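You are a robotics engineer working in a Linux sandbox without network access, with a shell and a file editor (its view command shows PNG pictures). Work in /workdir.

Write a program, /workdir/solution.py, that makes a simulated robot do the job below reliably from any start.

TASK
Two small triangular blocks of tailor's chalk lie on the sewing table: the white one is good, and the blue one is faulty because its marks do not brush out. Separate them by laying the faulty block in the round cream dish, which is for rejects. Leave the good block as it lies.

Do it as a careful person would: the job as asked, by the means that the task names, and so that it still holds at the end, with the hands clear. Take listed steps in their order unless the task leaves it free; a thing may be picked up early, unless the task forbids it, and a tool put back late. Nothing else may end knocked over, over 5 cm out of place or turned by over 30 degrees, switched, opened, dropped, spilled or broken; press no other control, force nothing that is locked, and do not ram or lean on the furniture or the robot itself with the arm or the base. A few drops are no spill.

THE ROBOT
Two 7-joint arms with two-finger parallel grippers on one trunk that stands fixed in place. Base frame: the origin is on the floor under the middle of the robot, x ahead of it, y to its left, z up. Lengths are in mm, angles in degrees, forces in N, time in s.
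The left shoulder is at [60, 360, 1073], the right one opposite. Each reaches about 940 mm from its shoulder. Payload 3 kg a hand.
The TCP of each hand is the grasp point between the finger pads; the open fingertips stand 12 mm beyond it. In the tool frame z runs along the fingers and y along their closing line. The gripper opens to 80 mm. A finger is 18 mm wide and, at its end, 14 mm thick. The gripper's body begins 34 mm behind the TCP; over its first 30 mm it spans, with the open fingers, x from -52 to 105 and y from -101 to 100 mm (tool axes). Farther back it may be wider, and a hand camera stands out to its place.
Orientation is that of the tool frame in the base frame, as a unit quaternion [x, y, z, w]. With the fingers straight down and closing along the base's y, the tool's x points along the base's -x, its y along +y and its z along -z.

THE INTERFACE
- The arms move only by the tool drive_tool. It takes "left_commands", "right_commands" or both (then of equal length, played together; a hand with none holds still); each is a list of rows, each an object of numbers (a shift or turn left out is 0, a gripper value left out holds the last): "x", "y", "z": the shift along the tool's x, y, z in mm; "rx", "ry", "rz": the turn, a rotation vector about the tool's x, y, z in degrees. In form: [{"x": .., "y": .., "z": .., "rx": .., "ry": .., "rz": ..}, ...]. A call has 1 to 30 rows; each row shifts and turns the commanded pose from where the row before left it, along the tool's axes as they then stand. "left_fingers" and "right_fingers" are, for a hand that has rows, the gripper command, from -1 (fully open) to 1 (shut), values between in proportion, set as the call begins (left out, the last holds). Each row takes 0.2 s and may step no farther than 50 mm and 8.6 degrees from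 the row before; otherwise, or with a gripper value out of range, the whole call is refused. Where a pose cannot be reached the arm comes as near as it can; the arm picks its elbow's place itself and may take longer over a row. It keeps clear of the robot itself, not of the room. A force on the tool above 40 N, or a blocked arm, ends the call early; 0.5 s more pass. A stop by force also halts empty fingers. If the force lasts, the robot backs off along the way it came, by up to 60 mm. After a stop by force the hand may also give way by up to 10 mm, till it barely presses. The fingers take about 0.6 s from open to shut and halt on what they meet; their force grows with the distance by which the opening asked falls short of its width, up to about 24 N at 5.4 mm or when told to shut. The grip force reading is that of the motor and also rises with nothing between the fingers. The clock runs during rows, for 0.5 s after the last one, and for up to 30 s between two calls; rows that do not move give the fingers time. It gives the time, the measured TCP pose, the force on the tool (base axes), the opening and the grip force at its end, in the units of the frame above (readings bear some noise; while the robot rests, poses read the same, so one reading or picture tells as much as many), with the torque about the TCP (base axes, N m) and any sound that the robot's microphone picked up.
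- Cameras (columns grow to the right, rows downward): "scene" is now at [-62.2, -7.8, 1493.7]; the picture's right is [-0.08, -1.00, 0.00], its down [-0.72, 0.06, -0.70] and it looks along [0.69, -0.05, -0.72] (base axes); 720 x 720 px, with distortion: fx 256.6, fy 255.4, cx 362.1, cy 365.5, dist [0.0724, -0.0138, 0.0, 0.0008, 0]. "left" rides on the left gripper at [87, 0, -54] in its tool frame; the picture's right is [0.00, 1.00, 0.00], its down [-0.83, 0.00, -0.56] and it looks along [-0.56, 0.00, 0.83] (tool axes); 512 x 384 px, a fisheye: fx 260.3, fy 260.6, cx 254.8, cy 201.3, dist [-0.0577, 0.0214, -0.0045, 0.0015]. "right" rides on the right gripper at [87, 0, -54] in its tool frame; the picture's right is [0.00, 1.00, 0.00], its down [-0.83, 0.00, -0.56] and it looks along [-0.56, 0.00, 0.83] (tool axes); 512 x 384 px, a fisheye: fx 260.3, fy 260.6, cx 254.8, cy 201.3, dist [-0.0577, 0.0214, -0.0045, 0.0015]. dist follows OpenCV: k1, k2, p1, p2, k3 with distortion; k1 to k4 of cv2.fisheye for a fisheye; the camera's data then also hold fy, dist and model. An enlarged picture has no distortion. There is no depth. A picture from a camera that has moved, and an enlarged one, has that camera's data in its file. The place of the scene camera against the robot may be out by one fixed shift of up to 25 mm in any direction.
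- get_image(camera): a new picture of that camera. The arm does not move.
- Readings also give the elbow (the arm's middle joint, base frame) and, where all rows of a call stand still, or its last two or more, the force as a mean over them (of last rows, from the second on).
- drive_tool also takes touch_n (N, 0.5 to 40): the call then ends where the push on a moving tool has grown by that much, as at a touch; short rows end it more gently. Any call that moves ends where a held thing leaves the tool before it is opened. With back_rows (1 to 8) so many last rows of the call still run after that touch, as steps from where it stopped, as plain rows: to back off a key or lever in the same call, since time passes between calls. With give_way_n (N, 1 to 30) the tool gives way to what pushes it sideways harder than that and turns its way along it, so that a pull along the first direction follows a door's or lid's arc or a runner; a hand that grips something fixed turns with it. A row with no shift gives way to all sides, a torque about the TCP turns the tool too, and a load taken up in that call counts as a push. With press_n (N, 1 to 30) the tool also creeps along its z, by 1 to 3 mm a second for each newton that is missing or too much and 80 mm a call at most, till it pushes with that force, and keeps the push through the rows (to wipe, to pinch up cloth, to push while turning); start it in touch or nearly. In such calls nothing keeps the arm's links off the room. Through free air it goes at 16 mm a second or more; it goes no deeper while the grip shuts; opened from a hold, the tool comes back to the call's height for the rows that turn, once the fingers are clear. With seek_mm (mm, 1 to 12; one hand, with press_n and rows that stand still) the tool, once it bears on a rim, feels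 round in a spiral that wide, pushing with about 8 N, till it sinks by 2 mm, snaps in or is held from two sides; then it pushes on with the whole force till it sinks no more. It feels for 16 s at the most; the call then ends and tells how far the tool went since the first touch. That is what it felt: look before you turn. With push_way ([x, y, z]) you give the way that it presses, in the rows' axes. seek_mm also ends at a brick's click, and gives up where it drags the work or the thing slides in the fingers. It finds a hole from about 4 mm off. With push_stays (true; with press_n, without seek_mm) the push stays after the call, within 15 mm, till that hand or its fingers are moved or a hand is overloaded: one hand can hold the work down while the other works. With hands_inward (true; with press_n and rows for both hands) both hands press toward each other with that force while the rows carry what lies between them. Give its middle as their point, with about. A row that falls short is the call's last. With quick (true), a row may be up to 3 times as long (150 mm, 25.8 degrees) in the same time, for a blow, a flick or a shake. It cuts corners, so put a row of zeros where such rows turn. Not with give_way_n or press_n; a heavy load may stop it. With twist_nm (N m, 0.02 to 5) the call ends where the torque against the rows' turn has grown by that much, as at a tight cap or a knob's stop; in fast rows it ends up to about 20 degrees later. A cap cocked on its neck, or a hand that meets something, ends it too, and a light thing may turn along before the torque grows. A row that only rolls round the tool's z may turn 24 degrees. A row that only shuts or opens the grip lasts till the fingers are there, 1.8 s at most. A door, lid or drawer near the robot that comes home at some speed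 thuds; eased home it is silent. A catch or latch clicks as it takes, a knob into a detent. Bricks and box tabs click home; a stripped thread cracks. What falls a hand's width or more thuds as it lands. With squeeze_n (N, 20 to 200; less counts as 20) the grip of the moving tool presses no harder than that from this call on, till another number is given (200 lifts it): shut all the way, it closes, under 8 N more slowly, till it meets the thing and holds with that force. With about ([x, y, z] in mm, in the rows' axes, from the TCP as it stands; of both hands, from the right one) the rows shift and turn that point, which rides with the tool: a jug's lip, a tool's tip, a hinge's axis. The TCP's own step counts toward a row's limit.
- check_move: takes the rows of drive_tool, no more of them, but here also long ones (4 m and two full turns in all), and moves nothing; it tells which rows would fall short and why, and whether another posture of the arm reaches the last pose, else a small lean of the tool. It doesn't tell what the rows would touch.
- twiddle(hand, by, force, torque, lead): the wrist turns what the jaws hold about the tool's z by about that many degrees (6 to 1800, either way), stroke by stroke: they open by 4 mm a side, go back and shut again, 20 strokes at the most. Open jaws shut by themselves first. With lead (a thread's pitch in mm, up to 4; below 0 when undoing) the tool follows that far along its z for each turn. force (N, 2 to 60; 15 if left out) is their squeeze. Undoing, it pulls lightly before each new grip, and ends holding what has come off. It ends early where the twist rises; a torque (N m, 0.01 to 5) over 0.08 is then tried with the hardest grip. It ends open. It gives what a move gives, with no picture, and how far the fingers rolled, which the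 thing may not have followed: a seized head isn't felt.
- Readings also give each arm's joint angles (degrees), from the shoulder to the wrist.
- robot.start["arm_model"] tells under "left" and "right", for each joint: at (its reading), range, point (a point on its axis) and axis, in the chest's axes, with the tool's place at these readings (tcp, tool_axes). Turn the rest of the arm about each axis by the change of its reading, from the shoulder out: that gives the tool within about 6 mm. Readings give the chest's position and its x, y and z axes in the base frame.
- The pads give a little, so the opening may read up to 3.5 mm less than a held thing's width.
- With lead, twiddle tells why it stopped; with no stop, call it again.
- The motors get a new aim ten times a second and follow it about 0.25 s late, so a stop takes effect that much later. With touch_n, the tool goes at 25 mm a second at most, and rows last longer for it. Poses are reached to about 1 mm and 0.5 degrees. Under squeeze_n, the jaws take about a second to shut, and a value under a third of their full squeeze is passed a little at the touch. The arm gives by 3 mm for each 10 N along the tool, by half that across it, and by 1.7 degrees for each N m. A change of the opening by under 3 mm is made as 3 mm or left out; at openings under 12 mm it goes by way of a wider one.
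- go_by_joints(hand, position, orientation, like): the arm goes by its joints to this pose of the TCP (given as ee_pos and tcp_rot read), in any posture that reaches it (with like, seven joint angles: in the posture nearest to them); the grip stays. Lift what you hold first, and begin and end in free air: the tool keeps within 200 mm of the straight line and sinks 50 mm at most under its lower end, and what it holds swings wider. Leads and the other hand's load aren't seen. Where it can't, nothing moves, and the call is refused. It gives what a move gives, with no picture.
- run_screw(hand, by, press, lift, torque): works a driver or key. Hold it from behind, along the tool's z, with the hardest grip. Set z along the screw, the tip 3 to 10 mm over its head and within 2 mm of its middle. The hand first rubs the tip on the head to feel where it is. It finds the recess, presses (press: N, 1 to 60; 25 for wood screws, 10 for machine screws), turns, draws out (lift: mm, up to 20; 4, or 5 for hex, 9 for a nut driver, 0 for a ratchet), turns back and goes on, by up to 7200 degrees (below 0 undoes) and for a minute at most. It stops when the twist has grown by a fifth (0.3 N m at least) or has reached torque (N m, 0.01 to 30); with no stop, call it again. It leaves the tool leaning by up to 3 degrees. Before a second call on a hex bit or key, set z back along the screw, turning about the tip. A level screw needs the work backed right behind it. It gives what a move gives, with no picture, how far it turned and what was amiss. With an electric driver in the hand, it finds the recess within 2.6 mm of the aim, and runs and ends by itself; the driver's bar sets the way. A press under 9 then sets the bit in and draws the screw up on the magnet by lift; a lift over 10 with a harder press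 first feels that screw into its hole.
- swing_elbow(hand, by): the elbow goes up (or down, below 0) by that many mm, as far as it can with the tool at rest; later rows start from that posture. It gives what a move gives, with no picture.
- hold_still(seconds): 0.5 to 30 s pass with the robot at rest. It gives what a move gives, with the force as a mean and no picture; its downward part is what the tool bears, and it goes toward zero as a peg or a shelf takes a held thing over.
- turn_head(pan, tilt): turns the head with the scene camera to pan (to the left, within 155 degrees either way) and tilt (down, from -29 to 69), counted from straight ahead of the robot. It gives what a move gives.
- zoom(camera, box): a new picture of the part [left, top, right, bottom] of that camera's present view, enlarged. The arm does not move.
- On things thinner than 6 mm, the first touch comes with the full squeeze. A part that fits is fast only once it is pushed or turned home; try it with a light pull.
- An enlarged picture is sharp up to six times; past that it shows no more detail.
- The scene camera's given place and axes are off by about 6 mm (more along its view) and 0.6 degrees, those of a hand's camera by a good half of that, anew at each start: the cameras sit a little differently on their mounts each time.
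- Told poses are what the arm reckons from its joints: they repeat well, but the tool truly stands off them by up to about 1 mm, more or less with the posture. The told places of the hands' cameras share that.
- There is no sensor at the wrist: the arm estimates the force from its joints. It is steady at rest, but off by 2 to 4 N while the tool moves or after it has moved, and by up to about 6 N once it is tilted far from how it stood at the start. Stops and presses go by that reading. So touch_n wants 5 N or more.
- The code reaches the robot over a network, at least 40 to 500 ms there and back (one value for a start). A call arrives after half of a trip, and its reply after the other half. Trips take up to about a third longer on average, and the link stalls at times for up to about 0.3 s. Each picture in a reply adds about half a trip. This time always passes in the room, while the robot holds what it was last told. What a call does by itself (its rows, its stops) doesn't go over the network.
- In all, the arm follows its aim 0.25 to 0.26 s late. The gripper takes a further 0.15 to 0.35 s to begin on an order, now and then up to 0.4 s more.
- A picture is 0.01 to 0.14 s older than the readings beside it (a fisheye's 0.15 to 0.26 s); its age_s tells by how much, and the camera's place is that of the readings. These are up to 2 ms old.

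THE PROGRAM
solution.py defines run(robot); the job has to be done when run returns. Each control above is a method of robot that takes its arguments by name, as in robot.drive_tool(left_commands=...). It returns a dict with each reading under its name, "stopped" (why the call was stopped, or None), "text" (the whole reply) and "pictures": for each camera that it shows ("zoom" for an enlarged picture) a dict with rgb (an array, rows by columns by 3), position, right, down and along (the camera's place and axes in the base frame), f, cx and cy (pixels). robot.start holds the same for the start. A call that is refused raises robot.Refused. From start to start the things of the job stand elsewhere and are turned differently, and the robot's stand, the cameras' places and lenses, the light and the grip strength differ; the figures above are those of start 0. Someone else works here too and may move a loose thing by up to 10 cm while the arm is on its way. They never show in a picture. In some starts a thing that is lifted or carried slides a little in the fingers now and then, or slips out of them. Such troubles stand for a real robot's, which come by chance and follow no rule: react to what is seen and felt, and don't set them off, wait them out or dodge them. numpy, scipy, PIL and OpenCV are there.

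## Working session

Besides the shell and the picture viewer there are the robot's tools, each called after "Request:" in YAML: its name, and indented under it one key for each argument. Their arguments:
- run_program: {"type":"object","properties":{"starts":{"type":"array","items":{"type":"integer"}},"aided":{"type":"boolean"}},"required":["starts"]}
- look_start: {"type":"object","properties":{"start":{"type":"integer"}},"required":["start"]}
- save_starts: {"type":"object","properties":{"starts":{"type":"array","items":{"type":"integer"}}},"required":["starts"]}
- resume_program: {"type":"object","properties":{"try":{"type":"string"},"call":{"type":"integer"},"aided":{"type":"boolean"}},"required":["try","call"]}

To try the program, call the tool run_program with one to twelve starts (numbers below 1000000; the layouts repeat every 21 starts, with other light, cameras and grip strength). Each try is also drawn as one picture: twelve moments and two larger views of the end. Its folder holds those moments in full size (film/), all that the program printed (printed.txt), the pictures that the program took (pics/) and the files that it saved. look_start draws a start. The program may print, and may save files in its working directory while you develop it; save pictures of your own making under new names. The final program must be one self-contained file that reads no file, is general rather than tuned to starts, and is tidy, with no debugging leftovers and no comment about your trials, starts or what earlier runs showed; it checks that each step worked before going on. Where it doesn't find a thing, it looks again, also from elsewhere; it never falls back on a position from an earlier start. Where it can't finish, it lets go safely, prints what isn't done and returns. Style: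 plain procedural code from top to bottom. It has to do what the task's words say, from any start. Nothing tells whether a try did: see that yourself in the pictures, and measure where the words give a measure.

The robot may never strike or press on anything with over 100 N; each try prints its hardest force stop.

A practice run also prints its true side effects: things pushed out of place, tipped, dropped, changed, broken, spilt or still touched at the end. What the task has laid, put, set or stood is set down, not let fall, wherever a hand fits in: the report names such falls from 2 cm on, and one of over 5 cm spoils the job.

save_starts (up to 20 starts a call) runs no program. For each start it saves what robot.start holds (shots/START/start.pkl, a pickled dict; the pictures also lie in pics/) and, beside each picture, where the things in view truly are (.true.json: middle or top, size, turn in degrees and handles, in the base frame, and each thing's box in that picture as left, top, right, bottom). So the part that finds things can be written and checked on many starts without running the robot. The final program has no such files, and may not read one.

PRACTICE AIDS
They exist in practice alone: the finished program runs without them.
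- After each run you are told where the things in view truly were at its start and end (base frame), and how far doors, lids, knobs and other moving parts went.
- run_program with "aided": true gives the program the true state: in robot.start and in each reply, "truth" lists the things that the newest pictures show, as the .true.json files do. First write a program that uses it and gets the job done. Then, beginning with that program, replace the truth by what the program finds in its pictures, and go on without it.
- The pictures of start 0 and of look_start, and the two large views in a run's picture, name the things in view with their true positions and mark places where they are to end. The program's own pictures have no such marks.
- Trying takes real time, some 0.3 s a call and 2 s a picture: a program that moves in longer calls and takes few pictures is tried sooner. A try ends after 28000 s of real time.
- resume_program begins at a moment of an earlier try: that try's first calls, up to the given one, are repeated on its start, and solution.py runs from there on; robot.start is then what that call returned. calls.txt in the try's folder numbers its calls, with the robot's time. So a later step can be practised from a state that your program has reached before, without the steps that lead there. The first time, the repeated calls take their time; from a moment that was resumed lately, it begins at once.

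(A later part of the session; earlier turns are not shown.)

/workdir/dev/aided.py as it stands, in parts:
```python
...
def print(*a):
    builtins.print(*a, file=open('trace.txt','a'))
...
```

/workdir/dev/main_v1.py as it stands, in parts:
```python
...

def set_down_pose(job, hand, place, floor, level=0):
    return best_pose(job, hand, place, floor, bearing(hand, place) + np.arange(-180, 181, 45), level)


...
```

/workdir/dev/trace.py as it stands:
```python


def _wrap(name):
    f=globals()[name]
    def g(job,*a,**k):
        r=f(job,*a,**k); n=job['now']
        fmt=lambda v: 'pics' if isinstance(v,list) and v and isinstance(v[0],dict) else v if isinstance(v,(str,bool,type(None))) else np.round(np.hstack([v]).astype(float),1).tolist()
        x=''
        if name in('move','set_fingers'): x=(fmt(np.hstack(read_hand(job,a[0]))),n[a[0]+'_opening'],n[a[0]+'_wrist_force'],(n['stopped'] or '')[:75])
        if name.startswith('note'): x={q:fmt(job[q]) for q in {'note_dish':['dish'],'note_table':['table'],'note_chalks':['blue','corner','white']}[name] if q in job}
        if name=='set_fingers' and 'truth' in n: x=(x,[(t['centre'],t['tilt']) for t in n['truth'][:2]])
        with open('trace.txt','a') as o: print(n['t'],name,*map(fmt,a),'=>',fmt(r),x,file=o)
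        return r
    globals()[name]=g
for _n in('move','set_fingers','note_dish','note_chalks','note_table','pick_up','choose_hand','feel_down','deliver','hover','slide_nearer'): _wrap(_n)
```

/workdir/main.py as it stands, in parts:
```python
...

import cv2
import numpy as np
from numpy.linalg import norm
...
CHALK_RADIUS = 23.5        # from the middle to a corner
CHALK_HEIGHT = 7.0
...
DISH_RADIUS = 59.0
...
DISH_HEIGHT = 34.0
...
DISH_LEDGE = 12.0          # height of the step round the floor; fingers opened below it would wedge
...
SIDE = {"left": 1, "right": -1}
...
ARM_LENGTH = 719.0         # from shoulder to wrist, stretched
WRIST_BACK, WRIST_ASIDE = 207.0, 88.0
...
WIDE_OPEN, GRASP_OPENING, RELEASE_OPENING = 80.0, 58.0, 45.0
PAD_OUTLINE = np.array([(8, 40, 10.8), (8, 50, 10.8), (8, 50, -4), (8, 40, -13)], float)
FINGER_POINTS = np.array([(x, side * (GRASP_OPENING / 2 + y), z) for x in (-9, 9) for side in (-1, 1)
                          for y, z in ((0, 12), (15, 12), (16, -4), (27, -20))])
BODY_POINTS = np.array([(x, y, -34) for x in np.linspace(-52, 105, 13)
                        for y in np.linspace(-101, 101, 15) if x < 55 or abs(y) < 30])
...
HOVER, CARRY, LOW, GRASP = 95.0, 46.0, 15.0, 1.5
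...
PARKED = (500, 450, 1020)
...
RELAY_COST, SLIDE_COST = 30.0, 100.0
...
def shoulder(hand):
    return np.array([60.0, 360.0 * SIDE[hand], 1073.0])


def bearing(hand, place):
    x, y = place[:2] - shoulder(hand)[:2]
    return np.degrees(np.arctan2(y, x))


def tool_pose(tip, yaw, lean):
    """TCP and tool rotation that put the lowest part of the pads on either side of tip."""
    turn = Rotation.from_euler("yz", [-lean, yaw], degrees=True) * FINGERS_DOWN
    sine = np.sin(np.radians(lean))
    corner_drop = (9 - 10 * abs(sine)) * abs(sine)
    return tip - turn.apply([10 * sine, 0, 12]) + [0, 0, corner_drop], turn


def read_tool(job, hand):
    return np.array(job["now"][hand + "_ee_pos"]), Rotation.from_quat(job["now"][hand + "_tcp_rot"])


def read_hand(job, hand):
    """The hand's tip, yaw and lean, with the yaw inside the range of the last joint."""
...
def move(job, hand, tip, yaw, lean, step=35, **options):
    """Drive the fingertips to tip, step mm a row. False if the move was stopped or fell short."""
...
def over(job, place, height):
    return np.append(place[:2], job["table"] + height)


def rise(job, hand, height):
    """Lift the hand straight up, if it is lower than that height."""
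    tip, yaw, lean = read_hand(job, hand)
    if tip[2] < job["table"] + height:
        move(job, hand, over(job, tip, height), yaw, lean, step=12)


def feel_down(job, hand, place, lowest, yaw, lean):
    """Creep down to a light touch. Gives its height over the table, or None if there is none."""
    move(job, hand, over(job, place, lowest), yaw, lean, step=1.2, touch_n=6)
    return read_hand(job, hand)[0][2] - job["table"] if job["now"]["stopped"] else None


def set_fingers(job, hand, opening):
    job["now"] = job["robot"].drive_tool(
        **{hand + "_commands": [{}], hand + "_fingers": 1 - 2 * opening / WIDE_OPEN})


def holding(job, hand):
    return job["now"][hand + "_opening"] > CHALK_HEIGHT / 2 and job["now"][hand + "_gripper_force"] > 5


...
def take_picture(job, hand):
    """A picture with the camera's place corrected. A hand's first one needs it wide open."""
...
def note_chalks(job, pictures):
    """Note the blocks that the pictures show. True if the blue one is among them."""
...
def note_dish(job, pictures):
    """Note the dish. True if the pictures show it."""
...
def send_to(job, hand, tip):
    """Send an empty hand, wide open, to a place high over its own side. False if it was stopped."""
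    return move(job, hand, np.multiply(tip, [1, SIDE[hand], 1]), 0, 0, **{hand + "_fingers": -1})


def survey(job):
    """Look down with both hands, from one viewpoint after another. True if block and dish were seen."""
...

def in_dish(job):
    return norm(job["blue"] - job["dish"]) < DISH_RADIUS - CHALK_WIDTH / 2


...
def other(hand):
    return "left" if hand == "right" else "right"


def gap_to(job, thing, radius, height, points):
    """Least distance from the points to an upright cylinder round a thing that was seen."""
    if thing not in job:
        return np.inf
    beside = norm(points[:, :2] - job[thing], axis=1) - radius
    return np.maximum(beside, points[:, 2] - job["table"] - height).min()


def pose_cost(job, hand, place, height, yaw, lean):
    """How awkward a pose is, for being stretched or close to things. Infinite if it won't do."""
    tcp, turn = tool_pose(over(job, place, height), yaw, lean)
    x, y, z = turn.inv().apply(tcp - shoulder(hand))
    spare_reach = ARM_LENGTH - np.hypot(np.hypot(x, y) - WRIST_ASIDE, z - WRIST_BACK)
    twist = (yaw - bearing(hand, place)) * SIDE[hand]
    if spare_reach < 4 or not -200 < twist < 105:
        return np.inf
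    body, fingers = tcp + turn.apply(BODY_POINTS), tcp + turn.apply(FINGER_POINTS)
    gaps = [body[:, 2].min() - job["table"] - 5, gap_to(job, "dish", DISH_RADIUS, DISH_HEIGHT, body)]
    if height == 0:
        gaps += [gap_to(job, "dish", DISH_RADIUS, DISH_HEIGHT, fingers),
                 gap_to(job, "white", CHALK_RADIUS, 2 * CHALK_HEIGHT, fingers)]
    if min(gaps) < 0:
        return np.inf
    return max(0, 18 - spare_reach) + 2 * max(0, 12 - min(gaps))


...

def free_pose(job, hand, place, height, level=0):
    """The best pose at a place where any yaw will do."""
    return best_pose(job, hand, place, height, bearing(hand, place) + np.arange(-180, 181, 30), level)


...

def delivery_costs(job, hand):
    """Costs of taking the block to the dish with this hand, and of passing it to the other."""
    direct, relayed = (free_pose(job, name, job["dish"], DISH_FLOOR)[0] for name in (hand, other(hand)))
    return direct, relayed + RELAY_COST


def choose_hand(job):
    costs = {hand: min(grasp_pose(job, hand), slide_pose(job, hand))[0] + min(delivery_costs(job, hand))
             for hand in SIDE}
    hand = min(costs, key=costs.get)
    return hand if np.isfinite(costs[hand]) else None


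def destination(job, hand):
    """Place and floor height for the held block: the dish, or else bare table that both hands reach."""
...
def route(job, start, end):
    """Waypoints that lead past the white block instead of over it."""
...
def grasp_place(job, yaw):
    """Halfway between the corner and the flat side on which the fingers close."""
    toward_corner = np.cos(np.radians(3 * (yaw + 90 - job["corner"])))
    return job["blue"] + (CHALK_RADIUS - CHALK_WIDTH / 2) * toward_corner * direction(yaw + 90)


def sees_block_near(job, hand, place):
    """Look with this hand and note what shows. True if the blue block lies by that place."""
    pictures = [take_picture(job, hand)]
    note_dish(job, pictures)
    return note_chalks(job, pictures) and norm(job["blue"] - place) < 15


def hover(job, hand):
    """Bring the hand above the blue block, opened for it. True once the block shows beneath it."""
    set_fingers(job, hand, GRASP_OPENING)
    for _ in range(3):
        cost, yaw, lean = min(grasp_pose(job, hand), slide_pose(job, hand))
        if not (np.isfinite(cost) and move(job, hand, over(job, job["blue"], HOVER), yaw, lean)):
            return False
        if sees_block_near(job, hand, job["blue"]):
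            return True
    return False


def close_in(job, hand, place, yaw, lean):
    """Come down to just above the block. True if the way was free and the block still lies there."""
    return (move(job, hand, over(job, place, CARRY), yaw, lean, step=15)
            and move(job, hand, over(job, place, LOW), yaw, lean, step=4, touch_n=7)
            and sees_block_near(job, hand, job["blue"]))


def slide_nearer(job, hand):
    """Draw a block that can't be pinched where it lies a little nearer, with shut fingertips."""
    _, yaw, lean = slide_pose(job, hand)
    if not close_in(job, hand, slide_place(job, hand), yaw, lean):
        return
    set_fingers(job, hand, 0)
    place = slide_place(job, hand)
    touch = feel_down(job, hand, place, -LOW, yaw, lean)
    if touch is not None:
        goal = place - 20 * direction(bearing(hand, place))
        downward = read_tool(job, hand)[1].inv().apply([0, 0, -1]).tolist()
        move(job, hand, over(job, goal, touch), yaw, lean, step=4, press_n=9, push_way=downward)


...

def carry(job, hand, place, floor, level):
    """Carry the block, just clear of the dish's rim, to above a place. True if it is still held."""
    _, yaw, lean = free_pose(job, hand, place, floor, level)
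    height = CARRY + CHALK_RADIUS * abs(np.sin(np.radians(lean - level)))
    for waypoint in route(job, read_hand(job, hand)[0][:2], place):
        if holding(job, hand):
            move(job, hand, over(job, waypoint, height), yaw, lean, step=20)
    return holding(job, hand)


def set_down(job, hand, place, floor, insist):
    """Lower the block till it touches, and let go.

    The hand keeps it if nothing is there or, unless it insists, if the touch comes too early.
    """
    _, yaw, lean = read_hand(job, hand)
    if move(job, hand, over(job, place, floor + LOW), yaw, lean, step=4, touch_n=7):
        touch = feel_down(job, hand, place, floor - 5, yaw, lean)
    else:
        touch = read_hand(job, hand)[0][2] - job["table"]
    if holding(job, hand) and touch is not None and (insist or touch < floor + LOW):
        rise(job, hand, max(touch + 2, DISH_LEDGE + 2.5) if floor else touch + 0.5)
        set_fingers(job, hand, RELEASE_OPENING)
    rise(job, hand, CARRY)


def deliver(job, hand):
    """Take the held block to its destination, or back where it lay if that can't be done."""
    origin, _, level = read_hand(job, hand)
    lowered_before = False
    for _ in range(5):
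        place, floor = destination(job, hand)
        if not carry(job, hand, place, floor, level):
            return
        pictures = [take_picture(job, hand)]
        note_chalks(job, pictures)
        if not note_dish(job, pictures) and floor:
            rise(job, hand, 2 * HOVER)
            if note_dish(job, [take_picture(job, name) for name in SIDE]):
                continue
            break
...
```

View /workdir/dev/a.png

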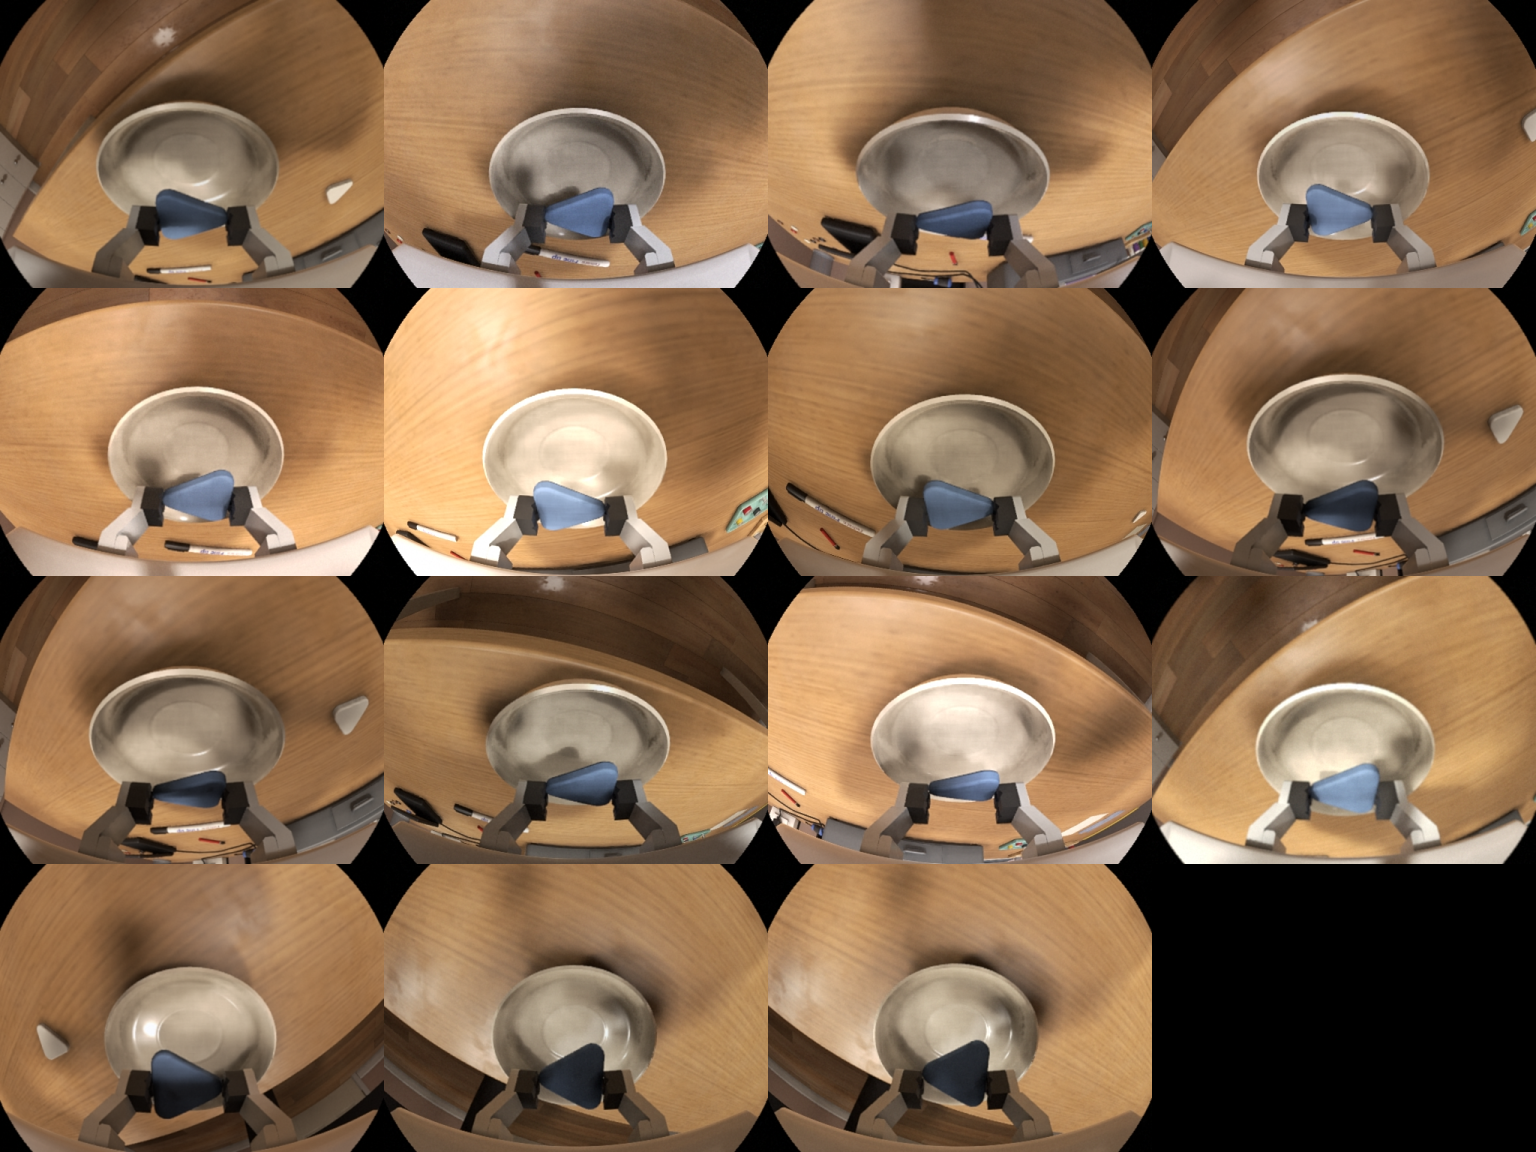

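```bash
cd /workdir && python3 - <<'E'
s=open('main.py').read()
def rep(a,b):
    global s
    assert s.count(a)==1,a
    s=s.replace(a,b)
rep('''FINGER_POINTS = np.array([(x, side * (GRASP_OPENING / 2 + y), z) for x in (-9, 9) for side in (-1, 1)
                          for y, z in ((0, 12), (15, 12), (16, -4), (27, -20))])''','''SHUT_FINGER_POINTS = np.array([(x, side * y, z) for x in (-9, 9) for side in (-1, 1)
                               for y, z in ((1, 12), (15, 12), (16, -4), (27, -20))])''')
rep('import cv2\n','from contextlib import suppress\n\nimport cv2\n')
a=s.index('def pose_cost(');b=s.index('def delivery_costs')
s=s[:a]+'''def pose_cost(job, hand, tip, opening, yaw, lean):
    """How awkward a pose is, for being stretched or close to things. Infinite if it won't do."""
    tcp, turn = tool_pose(tip, yaw, lean)
    x, y, z = turn.inv().apply(tcp - shoulder(hand))
    spare_reach = ARM_LENGTH - np.hypot(np.hypot(x, y) - WRIST_ASIDE, z - WRIST_BACK)
    twist = (yaw - bearing(hand, tip)) * SIDE[hand]
    if spare_reach < 4 or not -200 < twist < 105:
        return np.inf
    body = tcp + turn.apply(BODY_POINTS)
    fingers = tcp + turn.apply(SHUT_FINGER_POINTS + np.sign(SHUT_FINGER_POINTS) * [0, opening / 2, 0])
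    gaps = [body[:, 2].min() - job["table"] - 5, gap_to(job, "dish", DISH_RADIUS, DISH_HEIGHT, body)]
    if not in_dish(job, tip):
        gaps += [gap_to(job, "dish", DISH_RADIUS, DISH_HEIGHT, fingers),
                 gap_to(job, "white", CHALK_RADIUS, 2 * CHALK_HEIGHT, fingers)]
    if min(gaps) < 0:
        return np.inf
    return max(0, 18 - spare_reach) + 2 * max(0, 12 - min(gaps))


def best_pose(job, hand, tip, opening, yaws=None, level=0):
    """Cost, yaw and lean of the easiest pose, near the present yaw and the lean at which the block is level."""
    if yaws is None:
        yaws = bearing(hand, tip) + np.arange(-180, 181, 30)
    present = read_hand(job, hand)[1]
    return min((pose_cost(job, hand, tip, opening, yaw, lean) + abs(lean - level) + abs(yaw - present) / 8,
                yaw, lean) for yaw in yaws for lean in range(-39, 40, 3))


def grasp_pose(job, hand):
    """The best pose with one finger at a corner of the block and the other at the opposite side."""
    yaws = (job["corner"] + 90) % 60 + np.arange(-300, 300, 60)
    return best_pose(job, hand, over(job, job["blue"], 0), GRASP_OPENING, yaws)


def slide_stroke(job, hand):
    """Start and end for fingertips that slide the block: away from the dish if by it, or else nearer."""
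    way = job["blue"] - job["dish"]
    if norm(way) > DISH_RADIUS + CHALK_RADIUS:
        way = shoulder(hand)[:2] - job["blue"]
    return job["blue"] + np.outer([6, 26], way / norm(way))


def slide_pose(job, hand):
    cost, yaw, lean = best_pose(job, hand, over(job, slide_stroke(job, hand)[0], CHALK_HEIGHT), 0)
    return cost + SLIDE_COST, yaw, lean


def set_down_pose(job, hand, place, floor, level=0):
    return best_pose(job, hand, over(job, place, floor), RELEASE_OPENING, level=level)


'''+s[b:]
s=s.replace('free_pose(','set_down_pose(')
rep('''def in_dish(job):
    return norm(job["blue"] - job["dish"])''','''def in_dish(job, place):
    return norm(place[:2] - job["dish"])''')
a=s.index('def close_in(');b=s.index('    touch = feel_down(job, hand, place, -LOW, yaw, lean)\n    if touch is None')
s=s[:a]+'''def descend(job, hand, place, floor, yaw, lean):
    """Come down gently to a little above the floor at a place. True if the way was free."""
    return (move(job, hand, over(job, place, CARRY), yaw, lean, step=15)
            and move(job, hand, over(job, place, floor + LOW), yaw, lean, step=4, touch_n=7))


def slide(job, hand):
    """Draw a block that can't be pinched where it lies a short way, with shut fingertips on its top."""
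    _, yaw, lean = slide_pose(job, hand)
    start, end = slide_stroke(job, hand)
    set_fingers(job, hand, 0)
    touch = feel_down(job, hand, start, -LOW, yaw, lean) if descend(job, hand, start, 0, yaw, lean) else None
    if touch is not None:
        downward = read_tool(job, hand)[1].inv().apply([0, 0, -1]).tolist()
        move(job, hand, over(job, end, touch), yaw, lean, step=4, press_n=8, push_way=downward)


def pick_up(job, hand):
    """Pinch the blue block off the table. True if it is in the hand, at carrying height."""
    _, yaw, lean = grasp_pose(job, hand)
    place = grasp_place(job, yaw)
    if not (descend(job, hand, place, 0, yaw, lean) and sees_block_near(job, hand, place)):
        return False
'''+s[b:]
rep('''    return (move(job, hand, over(job, place, CARRY), yaw, lean, step=15)
            and move(job, hand, over(job, place, floor + LOW)''','''    return (move(job, hand, over(job, place, CARRY), yaw, lean, step=15)
            and move(job, hand, over(job, place, LOW)''')
rep('def descend(job, hand, place, floor, yaw, lean):\n    """Come down gently to a little above the floor at a place.','def descend(job, hand, place, yaw, lean):\n    """Come down gently to a little above the table.')
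rep('descend(job, hand, start, 0,','descend(job, hand, start,')
rep('descend(job, hand, place, 0,','descend(job, hand, place,')
a=s.index('def hover(');b=s.index('def descend(')
s=s[:a]+'''def hover(job, hand):
    """Bring the hand above the blue block. True once the block shows beneath it, within its reach."""
    set_fingers(job, hand, GRASP_OPENING)
    beneath = False
    for _ in range(4):
        cost, yaw, lean = min(grasp_pose(job, hand), slide_pose(job, hand))
        if not np.isfinite(cost):
            return False
        if beneath and abs(yaw - read_hand(job, hand)[1]) < 20:
            return True
        if not move(job, hand, over(job, job["blue"], HOVER), yaw, lean):
            return False
        beneath = sees_block_near(job, hand, job["blue"])
    return False


'''+s[b:]
a=s.index('def carry(')
s=s[:a]+'''def carry(job, hand, place, floor, level):
    """Carry the block, just clear of the dish's rim, to above a place. True if it got there."""
    _, yaw, lean = set_down_pose(job, hand, place, floor, level)
    droop = CHALK_RADIUS * abs(np.sin(np.radians(lean - level)))
    height = max(CARRY, DISH_HEIGHT + 7 + droop)
    for waypoint in route(job, read_hand(job, hand)[0][:2], place):
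        if not (holding(job, hand) and move(job, hand, over(job, waypoint, height), yaw, lean, step=20)):
            return False
    return holding(job, hand)


def set_down(job, hand, place, floor, insist):
    """Lower the block till it touches, and let go. Unless it insists, only if the touch is near the floor."""
    _, yaw, lean = read_hand(job, hand)
    on_floor = (move(job, hand, over(job, place, floor + LOW), yaw, lean, step=4, touch_n=7)
                and feel_down(job, hand, place, floor - 5, yaw, lean) is not None)
    if holding(job, hand) and (on_floor or insist):
        height = read_hand(job, hand)[0][2] - job["table"]
        rise(job, hand, max(height + 2, DISH_LEDGE + 2.5) if in_dish(job, place) else height + 0.5)
        set_fingers(job, hand, RELEASE_OPENING)
    rise(job, hand, CARRY)


def deliver(job, hand):
    """Set the held block down at its destination, or carry it back if that can't be done."""
    origin, _, level = read_hand(job, hand)
    lowered_before = False
    for _ in range(4):
        place, floor = destination(job, hand)
        if not carry(job, hand, place, floor, level):
            break
        pictures = [take_picture(job, hand)]
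        note_chalks(job, pictures)
        dish_seen = note_dish(job, pictures)
        latest, floor = destination(job, hand)
        if norm(latest - place) < 10 and carry(job, hand, latest, floor, level):
            set_down(job, hand, latest, floor, insist=lowered_before and dish_seen)
            lowered_before = True
    if holding(job, hand):
        carry(job, hand, origin[:2], 0, level)


def withdraw(job, hand):
    """Set down what the hand still holds, and lift the hand clear."""
    if holding(job, hand):
        set_down(job, hand, read_hand(job, hand)[0], 0, insist=True)
    if "table" in job:
        rise(job, hand, HOVER)


def reject_blue_block(job):
    """Gives None once the blue block is seen in the dish, or else what went wrong."""
    for rounds_left in range(10, -1, -1):
        if not survey(job):
            return "the blue block or the dish can't be found"
        if in_dish(job, job["blue"]):
            return None
        hand = choose_hand(job)
        if hand is None:
            return "neither hand can get at the blue block or the dish"
        if rounds_left and send_to(job, other(hand), PARKED) and hover(job, hand):
            if slide_pose(job, hand)[0] < grasp_pose(job, hand)[0]:
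                slide(job, hand)
            elif pick_up(job, hand):
                deliver(job, hand)
        withdraw(job, hand)
    return "the blue block could not be brought into the dish"


def run(robot):
    job = {"robot": robot, "now": robot.start, "offsets": {}}
    try:
        trouble = reject_blue_block(job)
    except robot.Refused as refusal:
        trouble = f"a move was refused before the blue block was seen in the dish ({refusal})"
        for hand in SIDE:
            with suppress(robot.Refused):
                withdraw(job, hand)
    print(f"Not done: {trouble}." if trouble else "Done: the blue block lies in the dish.")
'''
open('main.py','w').write(s)
t=open('dev/trace.py').read().replace("'slide_nearer'","'slide'");open('dev/trace.py','w').write(t)
E
python3 -m pyflakes main.py; cat main.py dev/trace.py > solution.py
```

```text
python3.13: No module named pyflakes
```

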